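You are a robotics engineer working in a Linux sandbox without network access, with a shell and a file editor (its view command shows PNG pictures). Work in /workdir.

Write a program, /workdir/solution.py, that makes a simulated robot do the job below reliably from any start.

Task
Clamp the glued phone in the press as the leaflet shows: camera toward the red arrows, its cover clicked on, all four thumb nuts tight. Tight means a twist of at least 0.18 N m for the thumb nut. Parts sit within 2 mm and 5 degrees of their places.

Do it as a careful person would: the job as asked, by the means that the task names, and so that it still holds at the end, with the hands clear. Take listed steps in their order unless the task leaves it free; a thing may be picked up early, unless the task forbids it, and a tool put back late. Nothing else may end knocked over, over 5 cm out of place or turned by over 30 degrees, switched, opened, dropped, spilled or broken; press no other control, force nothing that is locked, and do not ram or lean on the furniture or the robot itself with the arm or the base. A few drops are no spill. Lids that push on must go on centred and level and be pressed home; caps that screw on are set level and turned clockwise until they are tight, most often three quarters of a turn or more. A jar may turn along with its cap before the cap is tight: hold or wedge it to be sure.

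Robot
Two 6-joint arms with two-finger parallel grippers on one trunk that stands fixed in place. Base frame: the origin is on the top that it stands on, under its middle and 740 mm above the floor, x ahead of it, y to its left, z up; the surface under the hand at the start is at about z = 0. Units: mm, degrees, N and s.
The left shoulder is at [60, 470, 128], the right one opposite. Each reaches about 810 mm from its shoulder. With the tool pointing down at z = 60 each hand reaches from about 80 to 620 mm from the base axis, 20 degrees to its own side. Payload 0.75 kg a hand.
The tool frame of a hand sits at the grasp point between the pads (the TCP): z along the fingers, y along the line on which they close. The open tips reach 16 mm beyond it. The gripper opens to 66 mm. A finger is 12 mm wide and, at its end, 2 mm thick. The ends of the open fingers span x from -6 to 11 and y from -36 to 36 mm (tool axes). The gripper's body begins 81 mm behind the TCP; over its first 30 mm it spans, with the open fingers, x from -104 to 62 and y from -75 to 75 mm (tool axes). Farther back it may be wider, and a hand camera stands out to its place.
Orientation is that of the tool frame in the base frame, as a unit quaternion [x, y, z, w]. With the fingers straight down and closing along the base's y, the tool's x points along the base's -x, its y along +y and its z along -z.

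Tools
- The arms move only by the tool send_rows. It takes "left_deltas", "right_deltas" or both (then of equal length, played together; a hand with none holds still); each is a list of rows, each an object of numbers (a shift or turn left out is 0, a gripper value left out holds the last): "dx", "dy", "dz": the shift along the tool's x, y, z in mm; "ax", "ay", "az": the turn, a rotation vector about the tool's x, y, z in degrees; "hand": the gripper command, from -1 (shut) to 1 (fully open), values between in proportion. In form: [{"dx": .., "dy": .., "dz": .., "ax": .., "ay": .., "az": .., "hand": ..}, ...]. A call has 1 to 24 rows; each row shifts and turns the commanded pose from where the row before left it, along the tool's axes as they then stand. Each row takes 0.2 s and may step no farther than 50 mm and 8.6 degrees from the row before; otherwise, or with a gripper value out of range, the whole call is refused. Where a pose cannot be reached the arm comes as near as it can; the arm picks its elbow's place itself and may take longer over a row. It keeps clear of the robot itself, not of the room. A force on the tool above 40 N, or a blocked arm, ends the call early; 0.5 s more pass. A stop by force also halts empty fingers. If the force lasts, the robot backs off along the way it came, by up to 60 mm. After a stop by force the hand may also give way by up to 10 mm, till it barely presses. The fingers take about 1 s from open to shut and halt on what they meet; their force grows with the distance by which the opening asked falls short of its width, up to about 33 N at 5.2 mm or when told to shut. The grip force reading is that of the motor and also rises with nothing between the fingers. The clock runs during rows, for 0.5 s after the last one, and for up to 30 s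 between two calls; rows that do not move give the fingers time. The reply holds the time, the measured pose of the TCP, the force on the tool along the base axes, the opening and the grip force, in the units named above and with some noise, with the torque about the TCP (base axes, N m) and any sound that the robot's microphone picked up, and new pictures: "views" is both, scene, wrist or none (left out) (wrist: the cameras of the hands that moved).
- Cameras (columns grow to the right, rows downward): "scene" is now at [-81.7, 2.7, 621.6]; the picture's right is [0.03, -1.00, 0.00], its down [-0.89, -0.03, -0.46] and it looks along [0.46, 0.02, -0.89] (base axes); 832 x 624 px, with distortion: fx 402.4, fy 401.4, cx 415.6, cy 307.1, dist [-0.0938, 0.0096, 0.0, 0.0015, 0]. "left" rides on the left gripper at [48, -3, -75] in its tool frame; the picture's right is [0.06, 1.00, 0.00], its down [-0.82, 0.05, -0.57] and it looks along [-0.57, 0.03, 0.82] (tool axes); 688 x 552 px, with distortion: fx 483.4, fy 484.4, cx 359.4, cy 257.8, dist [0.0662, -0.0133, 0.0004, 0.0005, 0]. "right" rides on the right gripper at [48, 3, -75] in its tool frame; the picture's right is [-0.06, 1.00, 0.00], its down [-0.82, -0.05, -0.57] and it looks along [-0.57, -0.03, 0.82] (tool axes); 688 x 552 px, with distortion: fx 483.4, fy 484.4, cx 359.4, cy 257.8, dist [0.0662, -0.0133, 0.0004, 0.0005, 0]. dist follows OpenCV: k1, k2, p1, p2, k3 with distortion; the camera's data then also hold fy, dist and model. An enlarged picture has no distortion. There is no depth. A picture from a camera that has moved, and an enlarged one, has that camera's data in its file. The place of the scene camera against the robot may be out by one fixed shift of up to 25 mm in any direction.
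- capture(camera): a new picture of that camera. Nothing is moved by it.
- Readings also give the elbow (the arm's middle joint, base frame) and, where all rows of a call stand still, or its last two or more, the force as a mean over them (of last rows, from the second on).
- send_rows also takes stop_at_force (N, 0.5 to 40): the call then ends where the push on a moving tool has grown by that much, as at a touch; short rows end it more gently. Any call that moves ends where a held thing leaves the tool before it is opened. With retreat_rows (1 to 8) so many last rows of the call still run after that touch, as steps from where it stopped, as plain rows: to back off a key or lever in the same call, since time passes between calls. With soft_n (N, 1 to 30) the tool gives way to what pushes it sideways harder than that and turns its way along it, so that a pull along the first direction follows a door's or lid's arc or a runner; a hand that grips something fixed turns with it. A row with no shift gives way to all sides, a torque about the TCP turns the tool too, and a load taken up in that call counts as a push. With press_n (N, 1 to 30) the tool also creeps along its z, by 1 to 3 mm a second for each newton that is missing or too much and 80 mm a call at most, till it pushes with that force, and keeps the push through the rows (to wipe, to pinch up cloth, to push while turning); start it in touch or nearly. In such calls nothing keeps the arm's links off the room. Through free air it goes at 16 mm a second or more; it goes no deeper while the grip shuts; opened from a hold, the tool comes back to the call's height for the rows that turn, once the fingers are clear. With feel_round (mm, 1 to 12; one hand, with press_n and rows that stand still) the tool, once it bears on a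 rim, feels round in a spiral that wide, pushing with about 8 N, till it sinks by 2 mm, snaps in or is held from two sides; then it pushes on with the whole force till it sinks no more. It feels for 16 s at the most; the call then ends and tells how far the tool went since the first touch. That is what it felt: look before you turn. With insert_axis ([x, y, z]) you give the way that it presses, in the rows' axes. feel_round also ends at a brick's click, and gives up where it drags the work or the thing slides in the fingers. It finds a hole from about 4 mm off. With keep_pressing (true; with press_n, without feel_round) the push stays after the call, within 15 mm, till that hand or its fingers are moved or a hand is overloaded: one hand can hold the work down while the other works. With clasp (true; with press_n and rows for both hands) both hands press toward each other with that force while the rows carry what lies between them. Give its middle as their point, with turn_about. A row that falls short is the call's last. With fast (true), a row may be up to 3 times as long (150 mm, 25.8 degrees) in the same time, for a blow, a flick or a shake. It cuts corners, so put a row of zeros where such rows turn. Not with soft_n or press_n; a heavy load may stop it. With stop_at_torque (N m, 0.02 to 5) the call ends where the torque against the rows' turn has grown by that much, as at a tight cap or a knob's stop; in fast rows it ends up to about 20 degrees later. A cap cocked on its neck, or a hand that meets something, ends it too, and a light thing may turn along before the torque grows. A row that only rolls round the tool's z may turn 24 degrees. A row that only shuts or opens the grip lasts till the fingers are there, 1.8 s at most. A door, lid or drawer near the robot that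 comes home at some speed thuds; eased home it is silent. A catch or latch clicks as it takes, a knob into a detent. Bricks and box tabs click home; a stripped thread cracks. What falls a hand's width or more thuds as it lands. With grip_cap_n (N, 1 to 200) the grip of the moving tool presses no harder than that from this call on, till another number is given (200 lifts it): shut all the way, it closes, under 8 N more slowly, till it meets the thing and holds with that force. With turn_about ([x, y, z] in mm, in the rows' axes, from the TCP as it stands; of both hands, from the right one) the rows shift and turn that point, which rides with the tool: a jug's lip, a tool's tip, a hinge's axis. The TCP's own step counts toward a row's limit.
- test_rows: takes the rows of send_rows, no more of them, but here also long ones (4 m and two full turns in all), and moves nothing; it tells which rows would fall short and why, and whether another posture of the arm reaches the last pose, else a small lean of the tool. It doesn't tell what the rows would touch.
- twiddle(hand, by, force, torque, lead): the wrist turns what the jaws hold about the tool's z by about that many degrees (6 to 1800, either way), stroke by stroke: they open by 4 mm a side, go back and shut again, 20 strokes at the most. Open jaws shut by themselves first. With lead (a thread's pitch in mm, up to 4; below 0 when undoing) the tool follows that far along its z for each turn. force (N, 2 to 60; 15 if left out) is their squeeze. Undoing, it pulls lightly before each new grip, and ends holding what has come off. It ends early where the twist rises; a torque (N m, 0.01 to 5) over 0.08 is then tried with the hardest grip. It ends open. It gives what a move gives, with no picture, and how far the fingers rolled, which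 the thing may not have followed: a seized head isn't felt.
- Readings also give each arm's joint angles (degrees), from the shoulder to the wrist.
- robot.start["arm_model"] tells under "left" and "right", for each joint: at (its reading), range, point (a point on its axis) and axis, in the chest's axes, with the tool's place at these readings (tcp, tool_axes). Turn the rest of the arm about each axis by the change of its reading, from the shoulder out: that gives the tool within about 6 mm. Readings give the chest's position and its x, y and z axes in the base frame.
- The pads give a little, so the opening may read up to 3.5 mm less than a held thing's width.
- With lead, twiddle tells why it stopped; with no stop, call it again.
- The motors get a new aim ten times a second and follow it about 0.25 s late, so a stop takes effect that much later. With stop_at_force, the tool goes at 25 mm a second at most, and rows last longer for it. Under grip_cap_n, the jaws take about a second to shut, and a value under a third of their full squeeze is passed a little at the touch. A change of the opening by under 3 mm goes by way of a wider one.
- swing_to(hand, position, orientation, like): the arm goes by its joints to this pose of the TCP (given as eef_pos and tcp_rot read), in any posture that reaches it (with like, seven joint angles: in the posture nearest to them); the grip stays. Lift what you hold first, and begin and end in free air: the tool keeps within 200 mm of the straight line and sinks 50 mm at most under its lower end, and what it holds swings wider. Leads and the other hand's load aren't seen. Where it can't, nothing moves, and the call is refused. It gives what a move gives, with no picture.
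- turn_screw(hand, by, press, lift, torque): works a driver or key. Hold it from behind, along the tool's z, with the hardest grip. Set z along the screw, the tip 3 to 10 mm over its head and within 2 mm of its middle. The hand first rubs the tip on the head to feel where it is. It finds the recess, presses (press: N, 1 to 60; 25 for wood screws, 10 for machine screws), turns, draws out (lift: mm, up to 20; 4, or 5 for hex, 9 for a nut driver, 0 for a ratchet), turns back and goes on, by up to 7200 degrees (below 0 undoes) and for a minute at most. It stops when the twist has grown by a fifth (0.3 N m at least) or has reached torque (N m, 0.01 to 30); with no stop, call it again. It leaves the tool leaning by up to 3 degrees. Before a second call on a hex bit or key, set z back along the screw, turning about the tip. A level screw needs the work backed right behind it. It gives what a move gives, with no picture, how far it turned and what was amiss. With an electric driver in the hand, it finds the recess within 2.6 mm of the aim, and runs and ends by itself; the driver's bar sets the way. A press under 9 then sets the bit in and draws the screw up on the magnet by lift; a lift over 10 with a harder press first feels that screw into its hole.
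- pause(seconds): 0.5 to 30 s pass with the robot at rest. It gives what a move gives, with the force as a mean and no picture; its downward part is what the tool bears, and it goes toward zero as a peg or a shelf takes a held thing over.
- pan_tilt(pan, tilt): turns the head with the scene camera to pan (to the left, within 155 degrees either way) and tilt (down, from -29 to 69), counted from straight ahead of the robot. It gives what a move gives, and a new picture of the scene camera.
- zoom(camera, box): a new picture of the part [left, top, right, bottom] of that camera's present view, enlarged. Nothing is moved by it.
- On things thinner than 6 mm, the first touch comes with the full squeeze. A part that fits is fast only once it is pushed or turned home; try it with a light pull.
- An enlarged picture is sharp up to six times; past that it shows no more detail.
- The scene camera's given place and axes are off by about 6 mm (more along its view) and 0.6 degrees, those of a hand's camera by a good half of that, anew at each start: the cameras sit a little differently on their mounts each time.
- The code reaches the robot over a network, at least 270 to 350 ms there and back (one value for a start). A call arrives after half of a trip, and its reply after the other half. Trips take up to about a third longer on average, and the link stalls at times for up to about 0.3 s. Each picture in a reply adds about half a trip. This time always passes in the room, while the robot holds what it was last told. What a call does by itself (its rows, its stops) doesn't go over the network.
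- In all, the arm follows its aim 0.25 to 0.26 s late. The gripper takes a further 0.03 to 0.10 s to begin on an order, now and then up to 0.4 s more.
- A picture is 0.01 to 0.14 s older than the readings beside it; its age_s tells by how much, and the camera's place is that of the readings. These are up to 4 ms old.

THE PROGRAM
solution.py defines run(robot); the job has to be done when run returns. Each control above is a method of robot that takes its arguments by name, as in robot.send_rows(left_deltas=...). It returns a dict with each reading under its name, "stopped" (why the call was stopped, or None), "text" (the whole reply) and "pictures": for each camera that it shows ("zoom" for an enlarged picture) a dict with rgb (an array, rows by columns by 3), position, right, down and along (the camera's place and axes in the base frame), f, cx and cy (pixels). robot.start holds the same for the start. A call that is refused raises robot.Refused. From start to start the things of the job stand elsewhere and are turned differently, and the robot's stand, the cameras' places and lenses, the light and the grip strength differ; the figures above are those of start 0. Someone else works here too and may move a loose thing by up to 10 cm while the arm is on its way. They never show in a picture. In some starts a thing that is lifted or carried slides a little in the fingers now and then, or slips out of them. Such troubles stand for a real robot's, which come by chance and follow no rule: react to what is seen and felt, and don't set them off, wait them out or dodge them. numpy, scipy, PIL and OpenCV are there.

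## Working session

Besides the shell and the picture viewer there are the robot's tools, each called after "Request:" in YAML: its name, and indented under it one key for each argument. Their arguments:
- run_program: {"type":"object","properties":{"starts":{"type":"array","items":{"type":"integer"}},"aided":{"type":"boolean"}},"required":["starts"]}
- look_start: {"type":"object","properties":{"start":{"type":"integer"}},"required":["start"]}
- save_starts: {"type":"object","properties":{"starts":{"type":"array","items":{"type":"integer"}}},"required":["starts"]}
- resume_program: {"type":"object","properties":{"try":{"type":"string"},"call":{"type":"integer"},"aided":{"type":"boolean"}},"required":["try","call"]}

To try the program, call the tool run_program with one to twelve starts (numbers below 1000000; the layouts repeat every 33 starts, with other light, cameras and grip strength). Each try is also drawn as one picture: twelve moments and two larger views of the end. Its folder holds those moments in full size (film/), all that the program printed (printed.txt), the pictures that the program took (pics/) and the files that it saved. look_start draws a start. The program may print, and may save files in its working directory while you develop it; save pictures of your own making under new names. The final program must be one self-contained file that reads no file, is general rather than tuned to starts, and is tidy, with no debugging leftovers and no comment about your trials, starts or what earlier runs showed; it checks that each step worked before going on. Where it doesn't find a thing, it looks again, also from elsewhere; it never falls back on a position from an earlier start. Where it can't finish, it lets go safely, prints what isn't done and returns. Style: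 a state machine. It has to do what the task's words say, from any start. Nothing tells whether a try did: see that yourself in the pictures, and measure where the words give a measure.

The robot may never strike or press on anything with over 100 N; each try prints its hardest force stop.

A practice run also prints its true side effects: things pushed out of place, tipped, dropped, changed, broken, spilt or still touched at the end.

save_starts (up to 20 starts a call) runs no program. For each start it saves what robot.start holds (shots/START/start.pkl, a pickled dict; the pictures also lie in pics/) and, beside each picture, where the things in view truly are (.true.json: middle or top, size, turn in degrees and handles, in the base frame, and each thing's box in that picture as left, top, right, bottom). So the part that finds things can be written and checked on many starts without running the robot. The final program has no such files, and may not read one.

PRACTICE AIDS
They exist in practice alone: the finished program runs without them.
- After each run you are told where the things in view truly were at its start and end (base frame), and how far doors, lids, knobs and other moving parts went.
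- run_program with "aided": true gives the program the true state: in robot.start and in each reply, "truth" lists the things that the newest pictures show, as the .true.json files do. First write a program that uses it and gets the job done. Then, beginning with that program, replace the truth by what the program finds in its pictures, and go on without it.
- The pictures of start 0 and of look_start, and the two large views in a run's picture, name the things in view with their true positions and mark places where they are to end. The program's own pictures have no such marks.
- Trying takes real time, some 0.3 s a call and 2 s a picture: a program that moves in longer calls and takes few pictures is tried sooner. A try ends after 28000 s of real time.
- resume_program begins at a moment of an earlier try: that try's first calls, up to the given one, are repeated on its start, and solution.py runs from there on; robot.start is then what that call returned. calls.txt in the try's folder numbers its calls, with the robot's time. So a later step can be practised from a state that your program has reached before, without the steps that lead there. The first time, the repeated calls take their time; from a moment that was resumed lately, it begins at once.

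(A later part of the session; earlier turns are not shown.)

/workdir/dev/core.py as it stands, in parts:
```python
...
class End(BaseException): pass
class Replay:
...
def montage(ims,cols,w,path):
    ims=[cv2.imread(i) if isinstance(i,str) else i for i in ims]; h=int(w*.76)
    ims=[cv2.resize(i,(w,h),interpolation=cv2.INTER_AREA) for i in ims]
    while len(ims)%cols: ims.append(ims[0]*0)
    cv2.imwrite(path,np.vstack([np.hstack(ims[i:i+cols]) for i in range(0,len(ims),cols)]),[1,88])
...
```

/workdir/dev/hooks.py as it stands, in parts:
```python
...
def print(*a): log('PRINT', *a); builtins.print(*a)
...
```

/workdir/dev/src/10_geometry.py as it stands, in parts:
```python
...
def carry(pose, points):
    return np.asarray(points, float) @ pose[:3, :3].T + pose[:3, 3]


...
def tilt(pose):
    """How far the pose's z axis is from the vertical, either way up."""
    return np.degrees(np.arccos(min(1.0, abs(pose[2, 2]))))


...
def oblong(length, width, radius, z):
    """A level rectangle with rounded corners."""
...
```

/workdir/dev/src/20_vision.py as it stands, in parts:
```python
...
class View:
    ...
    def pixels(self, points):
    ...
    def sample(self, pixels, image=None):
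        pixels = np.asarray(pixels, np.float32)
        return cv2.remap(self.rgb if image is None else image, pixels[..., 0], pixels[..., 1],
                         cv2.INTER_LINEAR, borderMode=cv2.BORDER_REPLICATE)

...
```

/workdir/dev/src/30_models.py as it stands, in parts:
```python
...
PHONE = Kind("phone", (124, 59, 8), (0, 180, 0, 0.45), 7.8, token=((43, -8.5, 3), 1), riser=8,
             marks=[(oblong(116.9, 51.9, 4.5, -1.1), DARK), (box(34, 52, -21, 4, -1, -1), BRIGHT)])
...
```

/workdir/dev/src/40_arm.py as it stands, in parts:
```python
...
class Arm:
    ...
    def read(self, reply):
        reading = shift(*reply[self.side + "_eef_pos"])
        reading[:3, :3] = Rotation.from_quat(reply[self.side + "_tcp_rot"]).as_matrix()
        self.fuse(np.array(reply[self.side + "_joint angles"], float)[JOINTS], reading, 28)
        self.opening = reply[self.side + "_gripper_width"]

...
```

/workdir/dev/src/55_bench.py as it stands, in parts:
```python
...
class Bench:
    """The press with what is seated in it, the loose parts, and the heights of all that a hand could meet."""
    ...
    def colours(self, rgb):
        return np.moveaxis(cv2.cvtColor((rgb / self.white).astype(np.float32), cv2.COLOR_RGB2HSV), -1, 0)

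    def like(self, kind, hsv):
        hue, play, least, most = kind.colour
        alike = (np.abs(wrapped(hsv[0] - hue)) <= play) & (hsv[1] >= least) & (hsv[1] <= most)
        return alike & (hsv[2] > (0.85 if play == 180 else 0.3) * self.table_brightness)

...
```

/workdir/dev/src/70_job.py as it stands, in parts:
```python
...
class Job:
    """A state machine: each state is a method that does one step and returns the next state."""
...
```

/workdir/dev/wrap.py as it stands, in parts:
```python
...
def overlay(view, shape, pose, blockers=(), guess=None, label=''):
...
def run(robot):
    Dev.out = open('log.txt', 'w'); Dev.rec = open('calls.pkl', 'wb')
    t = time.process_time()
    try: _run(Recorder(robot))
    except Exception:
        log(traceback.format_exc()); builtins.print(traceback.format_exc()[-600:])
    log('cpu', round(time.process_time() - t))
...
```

```bash
cd /workdir; cat dev/hooks.py dev/wrap.py dev/core.py dev/lg.sh dev/build.py
```

```text
import io, glob
_G = globals()
class _P(pickle.Pickler):
    def persistent_id(s, o):
        if isinstance(o, Recorder): return 'robot'
        if isinstance(o, type) and _G.get(o.__name__) is o and o.__module__ == Job.__module__: return o.__name__
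        if isinstance(o, Kind): return next(k for k, v in _G.items() if v is o)
def _load(path, robot):
    u = pickle.Unpickler(open(path, 'rb')); u.persistent_load = lambda k: robot if k == 'robot' else _G[k]
    return u.load()
def print(*a): log('PRINT', *a); builtins.print(*a)
_NAMES = {'green pad': 'green press pad', 'phone': 'glued phone', 'cover': 'white phone cover', 'orange pad': 'orange press pad', 'bar': 'press bar', 'sleeve': 'stop sleeve', 'ring': 'buffer ring', 'nut': 'thumb nut'}
def _truth(kind, near):
    T = Dev.truth
    if not T: return ''
    T = T['things'] if isinstance(T, dict) else T
    c = [t for t in T if t['name'] == _NAMES[kind.name]]
    if not c: return ''
    t = min(c, key=lambda t: np.linalg.norm(np.array(t['centre']) - near[:3, 3]))
    return f"TRUE {t['centre']} yaw {t.get('yaw')} tilt {t.get('tilt')}"
def _state(name):
    f = getattr(Job, name)
    def g(s):
        m = s.move
        log('==', name, '' if m is None else f'{m.kind.name} {m.arm.side} from {m.source[:3,3]} t{tilt(m.source):.0f} to {m.target[:3,3]} lean {tilt(m.grasp):.0f} cost {m.cost:.1f} {"seat" if m.seat else "relay"}')
        if Dev.dir:
            os.makedirs('states', exist_ok=True)
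            if s.rig.scene is not None: s.rig.scene.blurs = {}
            b = io.BytesIO(); _P(b).dump((s, name, getattr(s.rig.robot, 'start'))); import gzip
            open(f'states/{Dev.n}.pkl', 'wb').write(b.getvalue()) if name in SAVE else None
        return f(s)
    g.__name__ = name; setattr(Job, name, g)
SAVE = ('survey', 'click', 'screw_on', 'tighten', 'lay_cover', 'recover', 'finish')
for _n in ('calibrate', 'survey', 'fetch', 'set_down', 'insert', 'lay_cover', 'click', 'screw_on', 'tighten', 'recover', 'finish', 'give_up'):
    if hasattr(Job, _n): _state(_n)
def _spy(cls, name, say):
    f = getattr(cls, name)
    def g(s, *a, **k):
        r = f(s, *a, **k); log('  ', name, say(s, r, *a, **k)); return r
    setattr(cls, name, g)
_spy(Arm, 'edge', lambda s, r, goal, point, **k: f'{s.miss(goal, point)} tilt {difference(goal, s.tool)[3:5]} {k}')
_spy(Arm, 'set_opening', lambda s, r, o, **k: f'{o} -> {s.opening}')
_spy(Job, 'look_in_hand', lambda s, r, v: f'{difference(s.held, inverse(s.move.grasp))} w {s.move.arm.opening} est {(s.move.arm.tool @ s.held)[:3,3]} {_truth(s.move.kind, s.move.arm.tool @ s.held)}')
_spy(Job, 'lower', lambda s, r, *a: f'{r} at {(inverse(s.bench.press) @ s.move.arm.tool @ s.held)[:3,3]}')
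_spy(Job, 'aim', lambda s, r, *a: f'{difference(r, s.move.target)}')
_spy(Bench, 'inspect', lambda s, r, seats: ' '.join(f'{x.kind.name} {difference(s.seated[x], x.pose) if x in s.seated else "NOT SEATED"} {_truth(x.kind, s.press @ x.pose)}' for x in seats))
_spy(Calibration, 'calibrate', lambda s, r, arm: f'{s.press[:3,3]} {heading(s.press):.2f} n {len(s.sightings)} rms {np.sqrt((M(s)**2).mean(0))}')
_fresh = _run
def _run(robot):
    if robot.start['time_s'] < 0.5: return _fresh(robot)
    run_, n = open('/workdir/dev/resume.txt').read().split()
    job, name, start = _load(f'/workdir/runs/{run_}/states/{n}.pkl', robot)
    robot.start = start; Dev.n = int(n)
    if 'resumed' in _G: return resumed(job, name)
    job.run(getattr(job, name))


# ======== dev only ========
import pickle, os, sys, time, traceback, builtins
np.set_printoptions(precision=2, suppress=True, floatmode='fixed', linewidth=200)
class Dev:
    n = 0; t = 0.0; out = None; rec = None; truth = None; k = 0; dir = '.'
def log(*a):
    builtins.print(f'[{Dev.n} {Dev.t:.0f}s]', *a, file=Dev.out or sys.stdout, flush=True)
class Recorder:
    def __init__(s, robot):
        s._r = robot; s.start = robot.start; s.Refused = robot.Refused
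        s._keep('start', {}, robot.start)
    def _keep(s, name, kw, r):
        if Dev.rec is None: return
        q = dict(r) if isinstance(r, dict) else r
        if isinstance(r, dict) and r.get('pictures'):
            q['pictures'] = {c: {k: v for k, v in p.items() if k != 'rgb'} for c, p in r['pictures'].items()}
        pickle.dump((Dev.n, name, kw, q), Dev.rec); Dev.rec.flush()
    def __getattr__(s, name):
        f = getattr(s._r, name)
        def call(**kw):
            try: r = f(**kw)
            except s.Refused as e:
                log('REFUSED', name, e); s._keep(name, kw, 'refused: ' + str(e)); raise
            Dev.n += 1; Dev.t = r.get('time_s', Dev.t)
            if r.get('truth'): Dev.truth = r['truth']
            if r.get('stopped'): log('STOPPED', name, r['stopped'])
            for line in r.get('text', '').split('\n'):
                if any(w in line for w in ('sound', 'heard', 'click', 'thud', 'crack')): log('SOUND', line)
            s._keep(name, kw, r)
            return r
        return call
def overlay(view, shape, pose, blockers=(), guess=None, label=''):
    im = np.ascontiguousarray(view.rgb[..., ::-1]).astype(np.uint8)
    o = Outline(view, shape, pose, blockers)
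    if guess is not None:
        for u in Outline(view, shape, guess, blockers, 12).pixels: cv2.circle(im, tuple(int(x * 16) for x in u), 12, (255, 128, 0), -1, cv2.LINE_AA, 4)
    if len(o.pixels):
        d, g = o.nearest_edges(view, 3)
        for u, a, b in zip(o.pixels, d, g):
            cv2.circle(im, tuple(int(x * 16) for x in u), 14, (0, 255, 0) if abs(a) < 1.2 and b > 8 else (255, 0, 255), -1, cv2.LINE_AA, 4)
    cv2.putText(im, label, (4, 16 if len(label) > 30 else 40), 0, .55 if len(label) > 30 else 1.4, (0, 255, 255), 1 if len(label) > 30 else 3, cv2.LINE_AA)
    return im
_fit = fit
def fit(view, shape, guess, spread, blockers=(), *a, **k):
    pose, share = _fit(view, shape, guess, spread, blockers, *a, **k)
    who = sys._getframe(1).f_code.co_name
    if who == 'best_fit': who = sys._getframe(2).f_code.co_name
    if Dev.dir and who not in ('examine', 'sight'):
        Dev.k += 1
        os.makedirs(Dev.dir + '/dbg', exist_ok=True)
        cv2.imwrite(f'{Dev.dir}/dbg/{Dev.n:04d}_{Dev.k}_{who}.jpg', overlay(view, shape, pose, blockers, guess, f'{Dev.n} {who} {share:.2f} d={difference(pose, guess)}'), [1, 80])
        if who not in ('examine', 'sight'): log('     fit', who, f'{share:.2f}', difference(pose, guess))
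    return pose, share
_run = run
def run(robot):
    Dev.out = open('log.txt', 'w'); Dev.rec = open('calls.pkl', 'wb')
    t = time.process_time()
    try: _run(Recorder(robot))
    except Exception:
        log(traceback.format_exc()); builtins.print(traceback.format_exc()[-600:])
    log('cpu', round(time.process_time() - t))
def M(cal): return np.array([cal.equations(*e)[0] for e in cal.sightings])*cal.SIGHT_SPREAD
import glob,pickle,json,sys,os,time
_src=sorted(glob.glob('/workdir/dev/src/*.py'))
for _f in _src: exec(compile(open(_f).read(),_f,'exec'))
np.set_printoptions(precision=2,suppress=True,floatmode='fixed',linewidth=200)
class Still:
    class Refused(Exception): pass
    def __init__(s,n): s.start=pickle.load(open(f'/workdir/shots/{n}/start.pkl','rb'))
def truth(n): return json.load(open(f'/workdir/shots/{n}/pics/000_scene.true.json'))['things']
def calls(run):
    """recorded calls of a run: list of (n,name,kw,reply); pictures get 'file'"""
    f=open(f'{run}/calls.pkl','rb'); out=[]
    try:
        while True: out.append(pickle.load(f))
    except Exception: pass
    files=sorted(glob.glob(f'{run}/pics/*.png'),key=lambda p:int(os.path.basename(p).split('_')[0]))
    for n,name,kw,r in out:
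        if isinstance(r,dict):
            for c,p in r.get('pictures',{}).items():
                g=next((x for x in files if x.endswith(f'_{c}.png')),None); p['file']=g
                if g: files.remove(g)
    return out
def load(r):
    return dict(r,pictures={c:dict(p,rgb=cv2.imread(p['file'])[...,::-1]) for c,p in r.get('pictures',{}).items()})
class End(BaseException): pass
class Replay:
    class Refused(Exception): pass
    def __init__(s,run,stop=10**9): s.C=calls(run); s.start=load(s.C[0][3]); s.i=1; s.stop=stop
    def __getattr__(s,name):
        def call(**kw):
            if s.i>=len(s.C) or s.C[s.i][0]>s.stop: raise End()
            n,nm,k,r=s.C[s.i]; s.i+=1; s.n=n
            if nm!=name: print('replay differs at',n,nm,name); raise End()
            if isinstance(r,str): raise s.Refused(r)
            return load(r)
        return call
def montage(ims,cols,w,path):
    ims=[cv2.imread(i) if isinstance(i,str) else i for i in ims]; h=int(w*.76)
    ims=[cv2.resize(i,(w,h),interpolation=cv2.INTER_AREA) for i in ims]
    while len(ims)%cols: ims.append(ims[0]*0)
    cv2.imwrite(path,np.vstack([np.hstack(ims[i:i+cols]) for i in range(0,len(ims),cols)]),[1,88])
def tiles(run):
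    c=pickle.load(open(f'{run}/cal.pkl','rb')); C=calls(run); k=max(i for i,e in enumerate(C) if e[1]=='capture' and e[2]['camera']=='scene')
    return c,View(load(C[k][3])['pictures']['scene'],c['scene']),[View(load(e[3])['pictures']['zoom'],c['scene']) for e in C[k+1:] if e[1]=='zoom' and e[2]['camera']=='scene']
def ortho(views,x0,x1,y0,y1,z,res):
    g=np.dstack([*np.meshgrid(np.arange(x1,x0,-res),np.arange(y1,y0,-res),indexing='ij')]); g=np.dstack([g,np.full(g.shape[:2],z)])
    im=np.zeros(g.shape,np.float32)
    for v in views:
        u=v.pixels(g); m=v.inside(u,2); im[m]=v.sample(u)[m]
    return np.ascontiguousarray(im[...,::-1]).astype(np.uint8)
def M(cal): return np.array([cal.equations(*e)[0] for e in cal.sightings])*cal.SIGHT_SPREAD
def views(run):
    out=[]
    for t,d,a,b in pickle.load(open(f'{run}/views.pkl','rb')):
        v=View.__new__(View); v.__dict__.update(d); v.blurs={}; v.rgb=v.rgb.astype(np.float32); out.append((t,v,a,b))
    return out
def bgr(v,label=''):
    im=np.ascontiguousarray(v.rgb[...,::-1]).astype(np.uint8); cv2.putText(im,label,(4,20),0,.7,(0,255,255),2); return im
_w=open('/workdir/dev/wrap.py').read(); exec(_w[_w.index('def overlay'):_w.index('_fit = fit')])
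KINDS={'green press pad':GREEN_PAD,'glued phone':PHONE,'white phone cover':COVER,'orange press pad':ORANGE_PAD,'press bar':BAR,'stop sleeve':SLEEVE,'buffer ring':RING,'thumb nut':NUT}
def tpose(t):
    k=KINDS[t['name']]; return k,shift(*t['centre'])@turn(z=0 if k.round else t['yaw']+(0 if k is BAR else 90))
def modelfit(make,g,obs,rounds=4,prior=1.0):
    """obs: [view,pose,spread,blockers]; make(g)->shape. Fits the numbers in g."""
    keys=list(g); g0=dict(g)
    for it in range(rounds):
        H=np.eye(len(keys))/prior**2; b=np.array([(g0[k]-g[k])/prior**2 for k in keys]); S=make(g); Sk=[make({**g,k:g[k]+.05}) for k in keys]; sh=[]
        for o in obs:
            v,P,sp,bl=o; P,s=fit(v,S,P,sp,bl,slack=1.2 if it<2 else .5); o[1]=P; sh.append(s); R=[];Jg=[];Jp=[]
            for i,body in enumerate(S):
                if not body.edged: continue
                oth=[Body(x.points,edged=False) for x in S if x is not body and x.planes is not None]
                ol=Outline(v,[body]+oth,P,bl)
                if len(ol.points)<3: continue
                d,st=ol.nearest_edges(v,max(3,(1.0 if it<2 else .4)*v.pixels_per_mm(P[:3,3]))); ok=st>8
                if not ok.any(): continue
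                def sup(bd,Pp):
                    u=v.pixels(carry(Pp,bd.points)); return (ol.normals@u.T).max(1)
                s0=sup(body,P); R.append(d[ok]); Jg.append(np.array([(sup(x[i],P)-s0)/.05 for x in Sk]).T[ok]); Jp.append(np.array([(sup(body,nudged(P,e*.05))-s0)/.05 for e in np.eye(6)]).T[ok])
            if not R: continue
            r,Jg,Jp=np.concatenate(R),np.vstack(Jg),np.vstack(Jp); w=1/(1+(r/(2 if it<2 else 1))**2)
            Hp=Jp.T@(Jp*w[:,None])+np.diag((np.array(sp)+1e-3)**-2.); Hx=Jg.T@(Jp*w[:,None])
            H+=Jg.T@(Jg*w[:,None])-Hx@np.linalg.solve(Hp,Hx.T); b+=Jg.T@(w*r)-Hx@np.linalg.solve(Hp,Jp.T@(w*r))
        for k,a in zip(keys,np.linalg.solve(H,b)): g[k]+=a
    print({k:round(float(a),2) for k,a in g.items()},'share',np.round(np.percentile(sh,[0,50,100]),2),len(obs))
    return g
def truetiles(st,run='runs/009_start%d'):
    c,s,T=tiles(run%st); ph=[t for t in truth(st%33) if t['name']=='glued phone'][0]['centre']
    P=shift(310,ph[1]-142,16); W=P@inverse(c['press'])
    for v in [s]+T: v.pose=W@v.pose
    return P,s,T
class TileRig(Rig):
    """scene camera emulated from stored tiles"""
    def __init__(s,st,run='runs/009_start%d'):
        Rig.__init__(s,Still(st%33)); s.P,s.scene,s.T=truetiles(st,run)
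    def look(s,points=None):
        if points is None: return s.scene
        l,t,r,b=s.scene.box_round(points); k=832/(r-l); mid=points.mean(0)
        v=View(dict(rgb=np.zeros((624,832,3)),f=s.scene.focal[0]*k,cx=0,cy=0),s.scene.pose); v.centre=np.array([416,312])-v.pixels(mid)
        d=np.dstack([(np.moveaxis(np.indices((624,832)),0,-1)[...,::-1]-v.centre)/v.focal,np.ones((624,832))]); X=carry(v.pose,d*500); best=np.full((624,832),9.)
        for w in [s.scene]+s.T:
            if w is not s.scene and np.abs(w.pixels(mid)-[416,312]).max()>1100: continue
            u=w.pixels(X); m=np.abs((u-[416,312])/[414,310]).max(-1); m=np.where(m<1,m,10) if w is not s.scene else m*0+5
            k=m<best; v.rgb[k]=w.sample(u)[k]; best[k]=m[k]
        return v
class ShotRig(Rig):
    """scene camera replayed from an x3 run"""
    def __init__(s,st,run='runs/011_start%d'):
        Rig.__init__(s,Still(st%33)); V=views(run%st); s.scene=V[0][1]; s.P=V[0][3]; s.Z=[(a,v) for t,v,a,b in V if t=='z']
    def look(s,points=None):
        if points is None: return s.scene
        m=points.mean(0); w=np.ptp(s.scene.pixels(points),axis=0).max()
        v=min(s.Z,key=lambda z:np.linalg.norm((z[0]-m)[:2]))[1]; [z[1].blurs.clear() for z in s.Z]; return v
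#!/bin/bash
# lg.sh RUN [from-call] [grep -v pattern]
awk -v n=${2:-0} '{split(substr($1,2),a," "); if (a[1]+0>=n || $1 !~ /^\[/) print}' /workdir/runs/$1/log.txt | grep -Ev "${3:-fit (calibrate|aim|__init__)|== survey|== insert|aim \[}" | sed -E 's/ [0-9]+s\]/]/; s/ +/ /g; s/\[ /[/g; s/\{.*wiggle.: ([0-9.]+).*\}/w\1/; s/\{.down.: False\}/lat/; s/\{\}//' | cut -c1-170
#!/usr/bin/env python3
# build.py final | dev | <experiment.py>
import glob,sys,os
what=sys.argv[1]
text='\n\n'.join(open(f).read() for f in sorted(glob.glob('/workdir/dev/src/*.py'))).replace('Rotation\n\n\n#','Rotation\n\n#')
if what not in('final','dev'): text+='\n\n'+open(what).read()
if what!='final':
    text+=open('/workdir/dev/wrap.py').read()
    if os.path.exists('/workdir/dev/hooks.py'): text+=open('/workdir/dev/hooks.py').read()
compile(text,'solution.py','exec')
open('/workdir/solution.py','w').write(text); print(len(text.split('\n')),'lines')
```

View /workdir/start0/pics/000_scene.png

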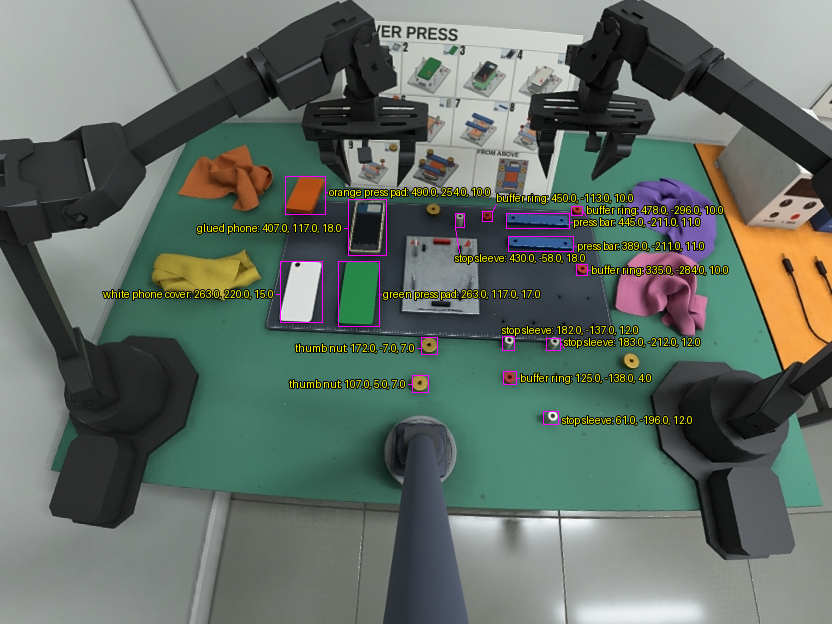

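```bash
cd /workdir; ls runs/003_start0/pics runs/004_start0/pics | head -60; ls tmp | head -100
```

```text
runs/003_start0/pics:
000_left.json
000_left.png
000_right.json
000_right.png
000_scene.json
000_scene.png
003_scene.json
003_scene.png
004_zoom.json
004_zoom.png
005_zoom.json
005_zoom.png
006_zoom.json
006_zoom.png
007_zoom.json
007_zoom.png
008_zoom.json
008_zoom.png
009_zoom.json
009_zoom.png
010_zoom.json
010_zoom.png
011_zoom.json
011_zoom.png
012_zoom.json
012_zoom.png
013_zoom.json
013_zoom.png

runs/004_start0/pics:
000_left.json
000_left.png
000_right.json
000_right.png
000_scene.json
000_scene.png
069_right.json
069_right.png
071_right.json
071_right.png
072_right.json
072_right.png
073_right.json
073_right.png
075_right.json
075_right.png
078_right.json
078_right.png
079_right.json
079_right.png
080_right.json
080_right.png
081_right.json
081_right.png
083_right.json
083_right.png
a.jpg
a.png
b.jpg
b.png
ba.pkl
m0.jpg
m12.jpg
m18.jpg
m24.jpg
m30.jpg
m6.jpg
prof
t1.py
t10.py
t11.py
t12.py
t13.py
t14.py
t15.py
t2.py
t3.py
t4.py
t5.py
t6.py
t7.py
t8.py
t9.py
```

```bash
cd /workdir; cat > tmp/m.py <<'E'
import cv2,numpy as np,glob
f=sorted(glob.glob('runs/003_start0/pics/0*_zoom.png'))
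ims=[cv2.resize(cv2.imread(x),(416,312),interpolation=cv2.INTER_AREA) for x in f]
for i,m in zip(f,ims): cv2.putText(m,i[-12:],(4,16),0,.6,(0,0,255),2)
while len(ims)%4: ims.append(ims[0]*0)
cv2.imwrite('tmp/a.jpg',np.vstack([np.hstack(ims[i:i+4]) for i in range(0,len(ims),4)]))
E
python3 tmp/m.py
```

```text
(no output)
```

View /workdir/tmp/a.jpg

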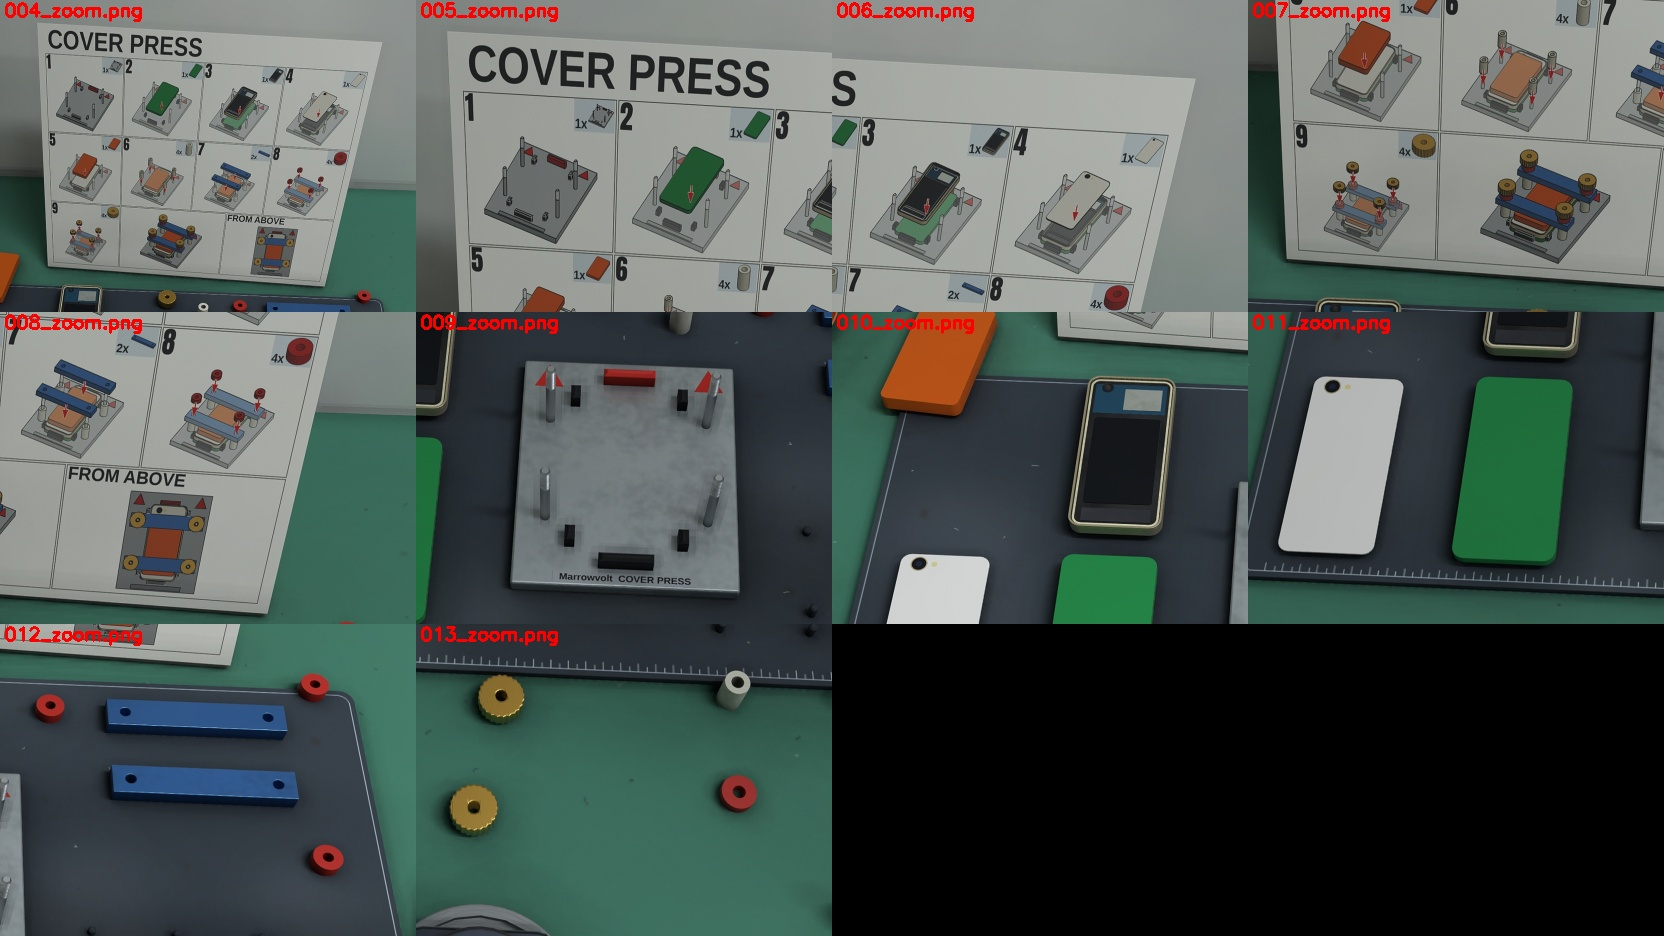

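```bash
cd /workdir; cat tmp/t11.py; echo ------; cat tmp/t12.py; echo -----; dev/lg.sh 016_start0 | head -60
```

```text
exec(open('/workdir/dev/core.py').read())
ims=[]
for st in map(int,sys.argv[1:]):
    rig=ShotRig(st); t0=time.time(); b=Bench(rig,rig.P); T=truth(st%33); line=f'{st}'
    steps=leaflet_steps()
    for step in steps:
        k=step[0].kind; want=len(step); C=b.candidates(k)[:want+2]; res=[b.examine(k,c) for c in C]; got=[r for r in res if r is not None]
        line+=f'\n   {k.name} {"".join("-x"[r is not None] for r in res)}' if len(got)!=want or any(r is None for r in res[:want]) else ''
        for t in T:
            if KINDS[t['name']] is not k or not got: continue
            G=tpose(t)[1]; r=min(got,key=lambda r:np.linalg.norm(r[:3,3]-G[:3,3])); e=r[:3,3]-G[:3,3]; dy=0 if k.round else wrapped(heading(r)-heading(G),360 if k.token else 180)
            if np.abs(e).max()>2.2 or abs(tilt(r)-t['tilt'])>3.5 or abs(dy)>1.5: line+=f'\n   {k.name} at {G[:3,3]} err {e} tilt {tilt(r):.0f}/{t["tilt"]} yaw {dy:.1f}'
        for i,(c,r) in enumerate(zip(C,res)):
            if (i<want)!=(r is not None) or (r is not None and tilt(r)>1):
                ims.append(overlay(rig.look(c[None,:3,3]),k.shape,c if r is None else r,label=f"{st} {k.name} {i} {r is not None and round(tilt(r))}"))
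    del rig,b
    print(line,round(time.time()-t0),flush=True)
montage(ims,6,320,'tmp/a.jpg')
------
exec(open('/workdir/dev/core.py').read())
for st in map(int,sys.argv[1:]):
    rig=ShotRig(st); t0=time.time(); b=Bench(rig,rig.P); T=truth(st%33); line=f'{st} press y {rig.P[1,3]}'
    for step in leaflet_steps():
        k=step[0].kind; got=[]
        for t in T:
            if KINDS[t['name']] is not k: continue
            G=tpose(t)[1]
            if t['tilt']>2: G=b.examine(k,G)
            got.append(G)
        got.sort(key=lambda p:-p[1,3]); seats=sorted(step,key=lambda s:-s.pose[1,3])
        line+=f'\n  {k.name}:'
        for G,s in zip(got,seats):
            t1=time.time(); m=plan(b,G,s)
            if m is None: line+=f' NONE{G[:2,3].round()}'; continue
            tool=m.source@m.grasp
            line+=f' {m.arm.side[0]}{"" if m.seat else "R"+str(m.target[:2,3].astype(int))} c{m.cost:.1f} l{tilt(m.grasp):.0f}'+(f' t{tilt(G):.0f}' if tilt(G)>1 else '')+(f' ({time.time()-t1:.0f}s)' if time.time()-t1>1.5 else '')+';'
        for s in step: b.seated[s]=s.pose
        b.survey(rig.scene)
    print(line.replace('\n',''),flush=True); del rig,b
-----
[0] == calibrate 
[24] calibrate [311.52 -28.51 16.00] -0.81 n 9 rms [0.13 0.06 0.35 0.08 0.07 0.02]
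[43] calibrate [311.02 -29.69 16.00] -0.86 n 18 rms [0.22 0.22 0.56 0.08 0.12 0.03]
[47] == fetch green pad left from [266.99 113.07 15.43] t0 to [311.02 -29.69 19.00] lean 0 cost 2.1 seat
[49] fit fetch 1.00 [-1.59 0.04 1.13 -0.06 -0.19 -0.07]
[51] edge [0.94 -1.17 2.70 -0.11] tilt [-0.47 -0.24] lat
[52] edge [0.59 -0.98 2.94 -0.06] tilt [-0.41 -0.20] lat
[53] edge [-0.21 0.32 0.76 -0.12] tilt [-0.08 -0.01] 
[54] set_opening 0 -> 58.1
[57] fit look_in_hand 0.95 [-0.67 -0.54 -0.13 -0.11 0.27 0.05]
[57] look_in_hand [-0.55 -0.54 -1.35 0.04 0.23 0.16] w 58.1 est [312.07 -28.70 40.29] TRUE [311.0, -24.0, 41.0] yaw -90.0 tilt 0
[58] edge [1.16 -1.05 4.86 0.06] tilt [-0.50 -1.08] 
[59] edge [-0.83 0.57 5.60 0.10] tilt [-0.09 -0.51] lat
[60] edge [-0.42 0.26 6.32 0.08] tilt [-0.15 -0.66] lat
[61] edge [0.13 0.50 1.72 0.03] tilt [-0.13 -0.81] w0
[61] lower True at [-0.22 0.19 5.25]
[62] edge [0.29 0.34 -0.60 0.02] tilt [-0.05 -0.82] w0
[62] lower True at [-0.38 0.36 2.57]
[63] set_opening 66.0 -> 65.7
[66] fit inspect 0.94 [-0.72 0.41 -0.00 0.00 0.00 -0.20]
[66] inspect green pad [-0.73 0.40 -0.00 0.00 0.00 -0.20] TRUE [310.0, -25.0, 19.0] yaw -90.0 tilt 0
[68] == fetch phone left from [414.24 111.94 12.10] t1 to [311.02 -29.69 26.00] lean 0 cost 2.1 seat
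[70] fit fetch 0.60 [1.26 0.01 -2.67 1.81 -0.40 0.00]
[70] fit fetch 0.71 [-1.39 0.82 0.63 -1.15 0.19 -0.03]
[70] fit fetch 0.71 [-1.37 0.82 0.62 -1.02 0.09 -0.03]
[70] fit fetch 0.70 [-1.26 0.77 0.58 0.03 0.04 -0.03]
[72] edge [-0.33 0.37 0.22 0.12] tilt [-0.45 -0.03] 
[73] set_opening 0 -> 58.0
[76] fit look_in_hand 0.50 [-0.60 0.05 0.50 0.17 -0.18 0.07]
[76] fit look_in_hand 0.39 [-2.29 -0.79 0.76 1.80 -0.79 1.95]
[76] fit look_in_hand 0.55 [-3.49 -0.40 2.14 1.06 0.10 0.07]
[76] fit look_in_hand 0.63 [-1.45 -0.79 1.09 0.82 -2.94 1.09]
[76] look_in_hand [-1.05 -0.79 -0.12 1.04 -2.94 0.97] w 58.0 est [313.51 -30.18 42.43] TRUE [308.0, -26.0, 49.0] yaw -90.0 tilt 0
[78] fit look_in_hand 0.63 [0.01 0.01 0.02 -0.01 -0.04 0.01]
[78] fit look_in_hand 0.61 [0.03 -0.01 -0.01 -0.07 -0.03 0.00]
[78] fit look_in_hand 0.63 [0.01 0.01 0.03 -0.00 -0.04 0.01]
[78] fit look_in_hand 0.63 [0.01 0.01 0.03 -0.00 -0.04 0.01]
[78] look_in_hand [-1.04 -0.78 -0.10 1.03 -2.98 0.98] w 58.0 est [310.83 -28.98 43.13] TRUE [306.0, -24.0, 50.0] yaw -89.0 tilt 3
[79] edge [-0.07 -0.23 0.62 -0.27] tilt [-0.01 -0.23] 
[80] edge [0.14 0.47 -0.02 0.30] tilt [0.23 -0.19] w0
[80] lower True at [-0.43 -0.06 8.85]
[81] set_opening 66.0 -> 66.1
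[84] fit inspect 0.70 [-0.04 0.09 0.00 0.00 -0.00 0.44]
[84] fit inspect 0.80 [-1.60 0.10 0.00 -0.00 -0.00 0.44]
[84] fit inspect 0.80 [-1.60 0.10 0.00 -0.00 -0.00 0.44]
[84] fit inspect 0.80 [-1.60 0.10 0.00 -0.00 -0.00 0.44]
[84] inspect phone NOT SEATED TRUE [306.0, -25.0, 29.0] yaw -90.0 tilt 2
[93] PRINT Setback in survey: no phone that can be taken is to be seen.
[93] == recover 
[93] cpu 26
```

```bash
cd /workdir; cat > tmp/t16.py <<'E'
exec(open('/workdir/dev/core.py').read())
ims=[]
_fit=fit
def fit(view, shape, guess, spread, blockers=(), *a, **k):
    pose,share=_fit(view, shape, guess, spread, blockers, *a, **k)
    who=sys._getframe(1).f_code.co_name
    if who=='examine' and shape is PHONE.shape:
        print(who,guess[:3,3],pose[:3,3],round(tilt(pose),1),round(share,2)); ims.append(overlay(view,shape,pose,blockers,guess,f'{share:.2f}'))
    return pose,share
r=Replay('runs/016_start0',68)
try:
    job=Job(r); job.run(job.calibrate)
except End: pass
montage(ims[:4],2,832,'tmp/a.jpg')
E
python3 tmp/t16.py
```

```text
examine [413.54 112.57  18.00] [410.02 110.81  18.00] 0.0 0.99
examine [410.02 110.81  18.00] [410.34 110.88  17.59] 0.0 0.99
examine [420.00 114.00  10.00] [415.85 112.60  10.00] 0.2 0.58
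examine [415.65 112.56  10.25] [416.06 112.67   9.75] 0.3 0.6
examine [415.91 113.09  15.06] [411.83 111.36  15.06] 0.7 0.87
examine [415.33 112.13  10.70] [414.24 111.94  12.10] 1.2 0.84
```

```bash
cd /workdir; cat > tmp/t16.py <<'E'
exec(open('/workdir/dev/core.py').read())
_c=Bench.coloured
def c(self,view,kind,pose):
    if kind is PHONE:
        for d in (0.4,0.8,1.2,1.6,2.0,2.6,3.2):
            sp=oblong(124-2*d,59-2*d,7.8-d,4)
            hsv=self.colours(view.sample(view.pixels(carry(pose,sp))[None]))
            print(d,np.median(hsv[1]).round(2),(np.median(hsv[2])/self.table_brightness).round(2),self.like(kind,hsv).mean().round(2),end=' | ')
        print(); 
        cv2.imwrite('tmp/a.jpg',overlay(view,kind.shape,pose)); raise End()
    return _c(self,view,kind,pose)
Bench.coloured=c
for run in ('016_start10','016_start12','016_start0'):
    r=Replay('runs/'+run,100)
    try:
        job=Job(r); job.run(job.calibrate)
    except End: pass
E
python3 tmp/t16.py
```

```text
0.4 0.25 1.34 1.0 | 0.8 0.29 1.34 1.0 | 1.2 0.28 1.36 1.0 | 1.6 0.32 0.81 0.46 | 2.0 0.35 0.64 0.42 | 2.6 0.22 1.5 0.67 | 3.2 0.21 1.51 0.75 | 
0.4 0.25 1.3 1.0 | 0.8 0.28 1.32 1.0 | 1.2 0.28 1.28 1.0 | 1.6 0.3 0.78 0.46 | 2.0 0.3 0.65 0.42 | 2.6 0.21 1.35 0.62 | 3.2 0.21 1.45 0.71 | 
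0.4 0.24 1.27 1.0 | 0.8 0.28 1.33 1.0 | 1.2 0.28 1.26 1.0 | 1.6 0.34 0.74 0.38 | 2.0 0.35 0.65 0.42 | 2.6 0.21 1.47 0.62 | 3.2 0.21 1.54 0.75 | 
```

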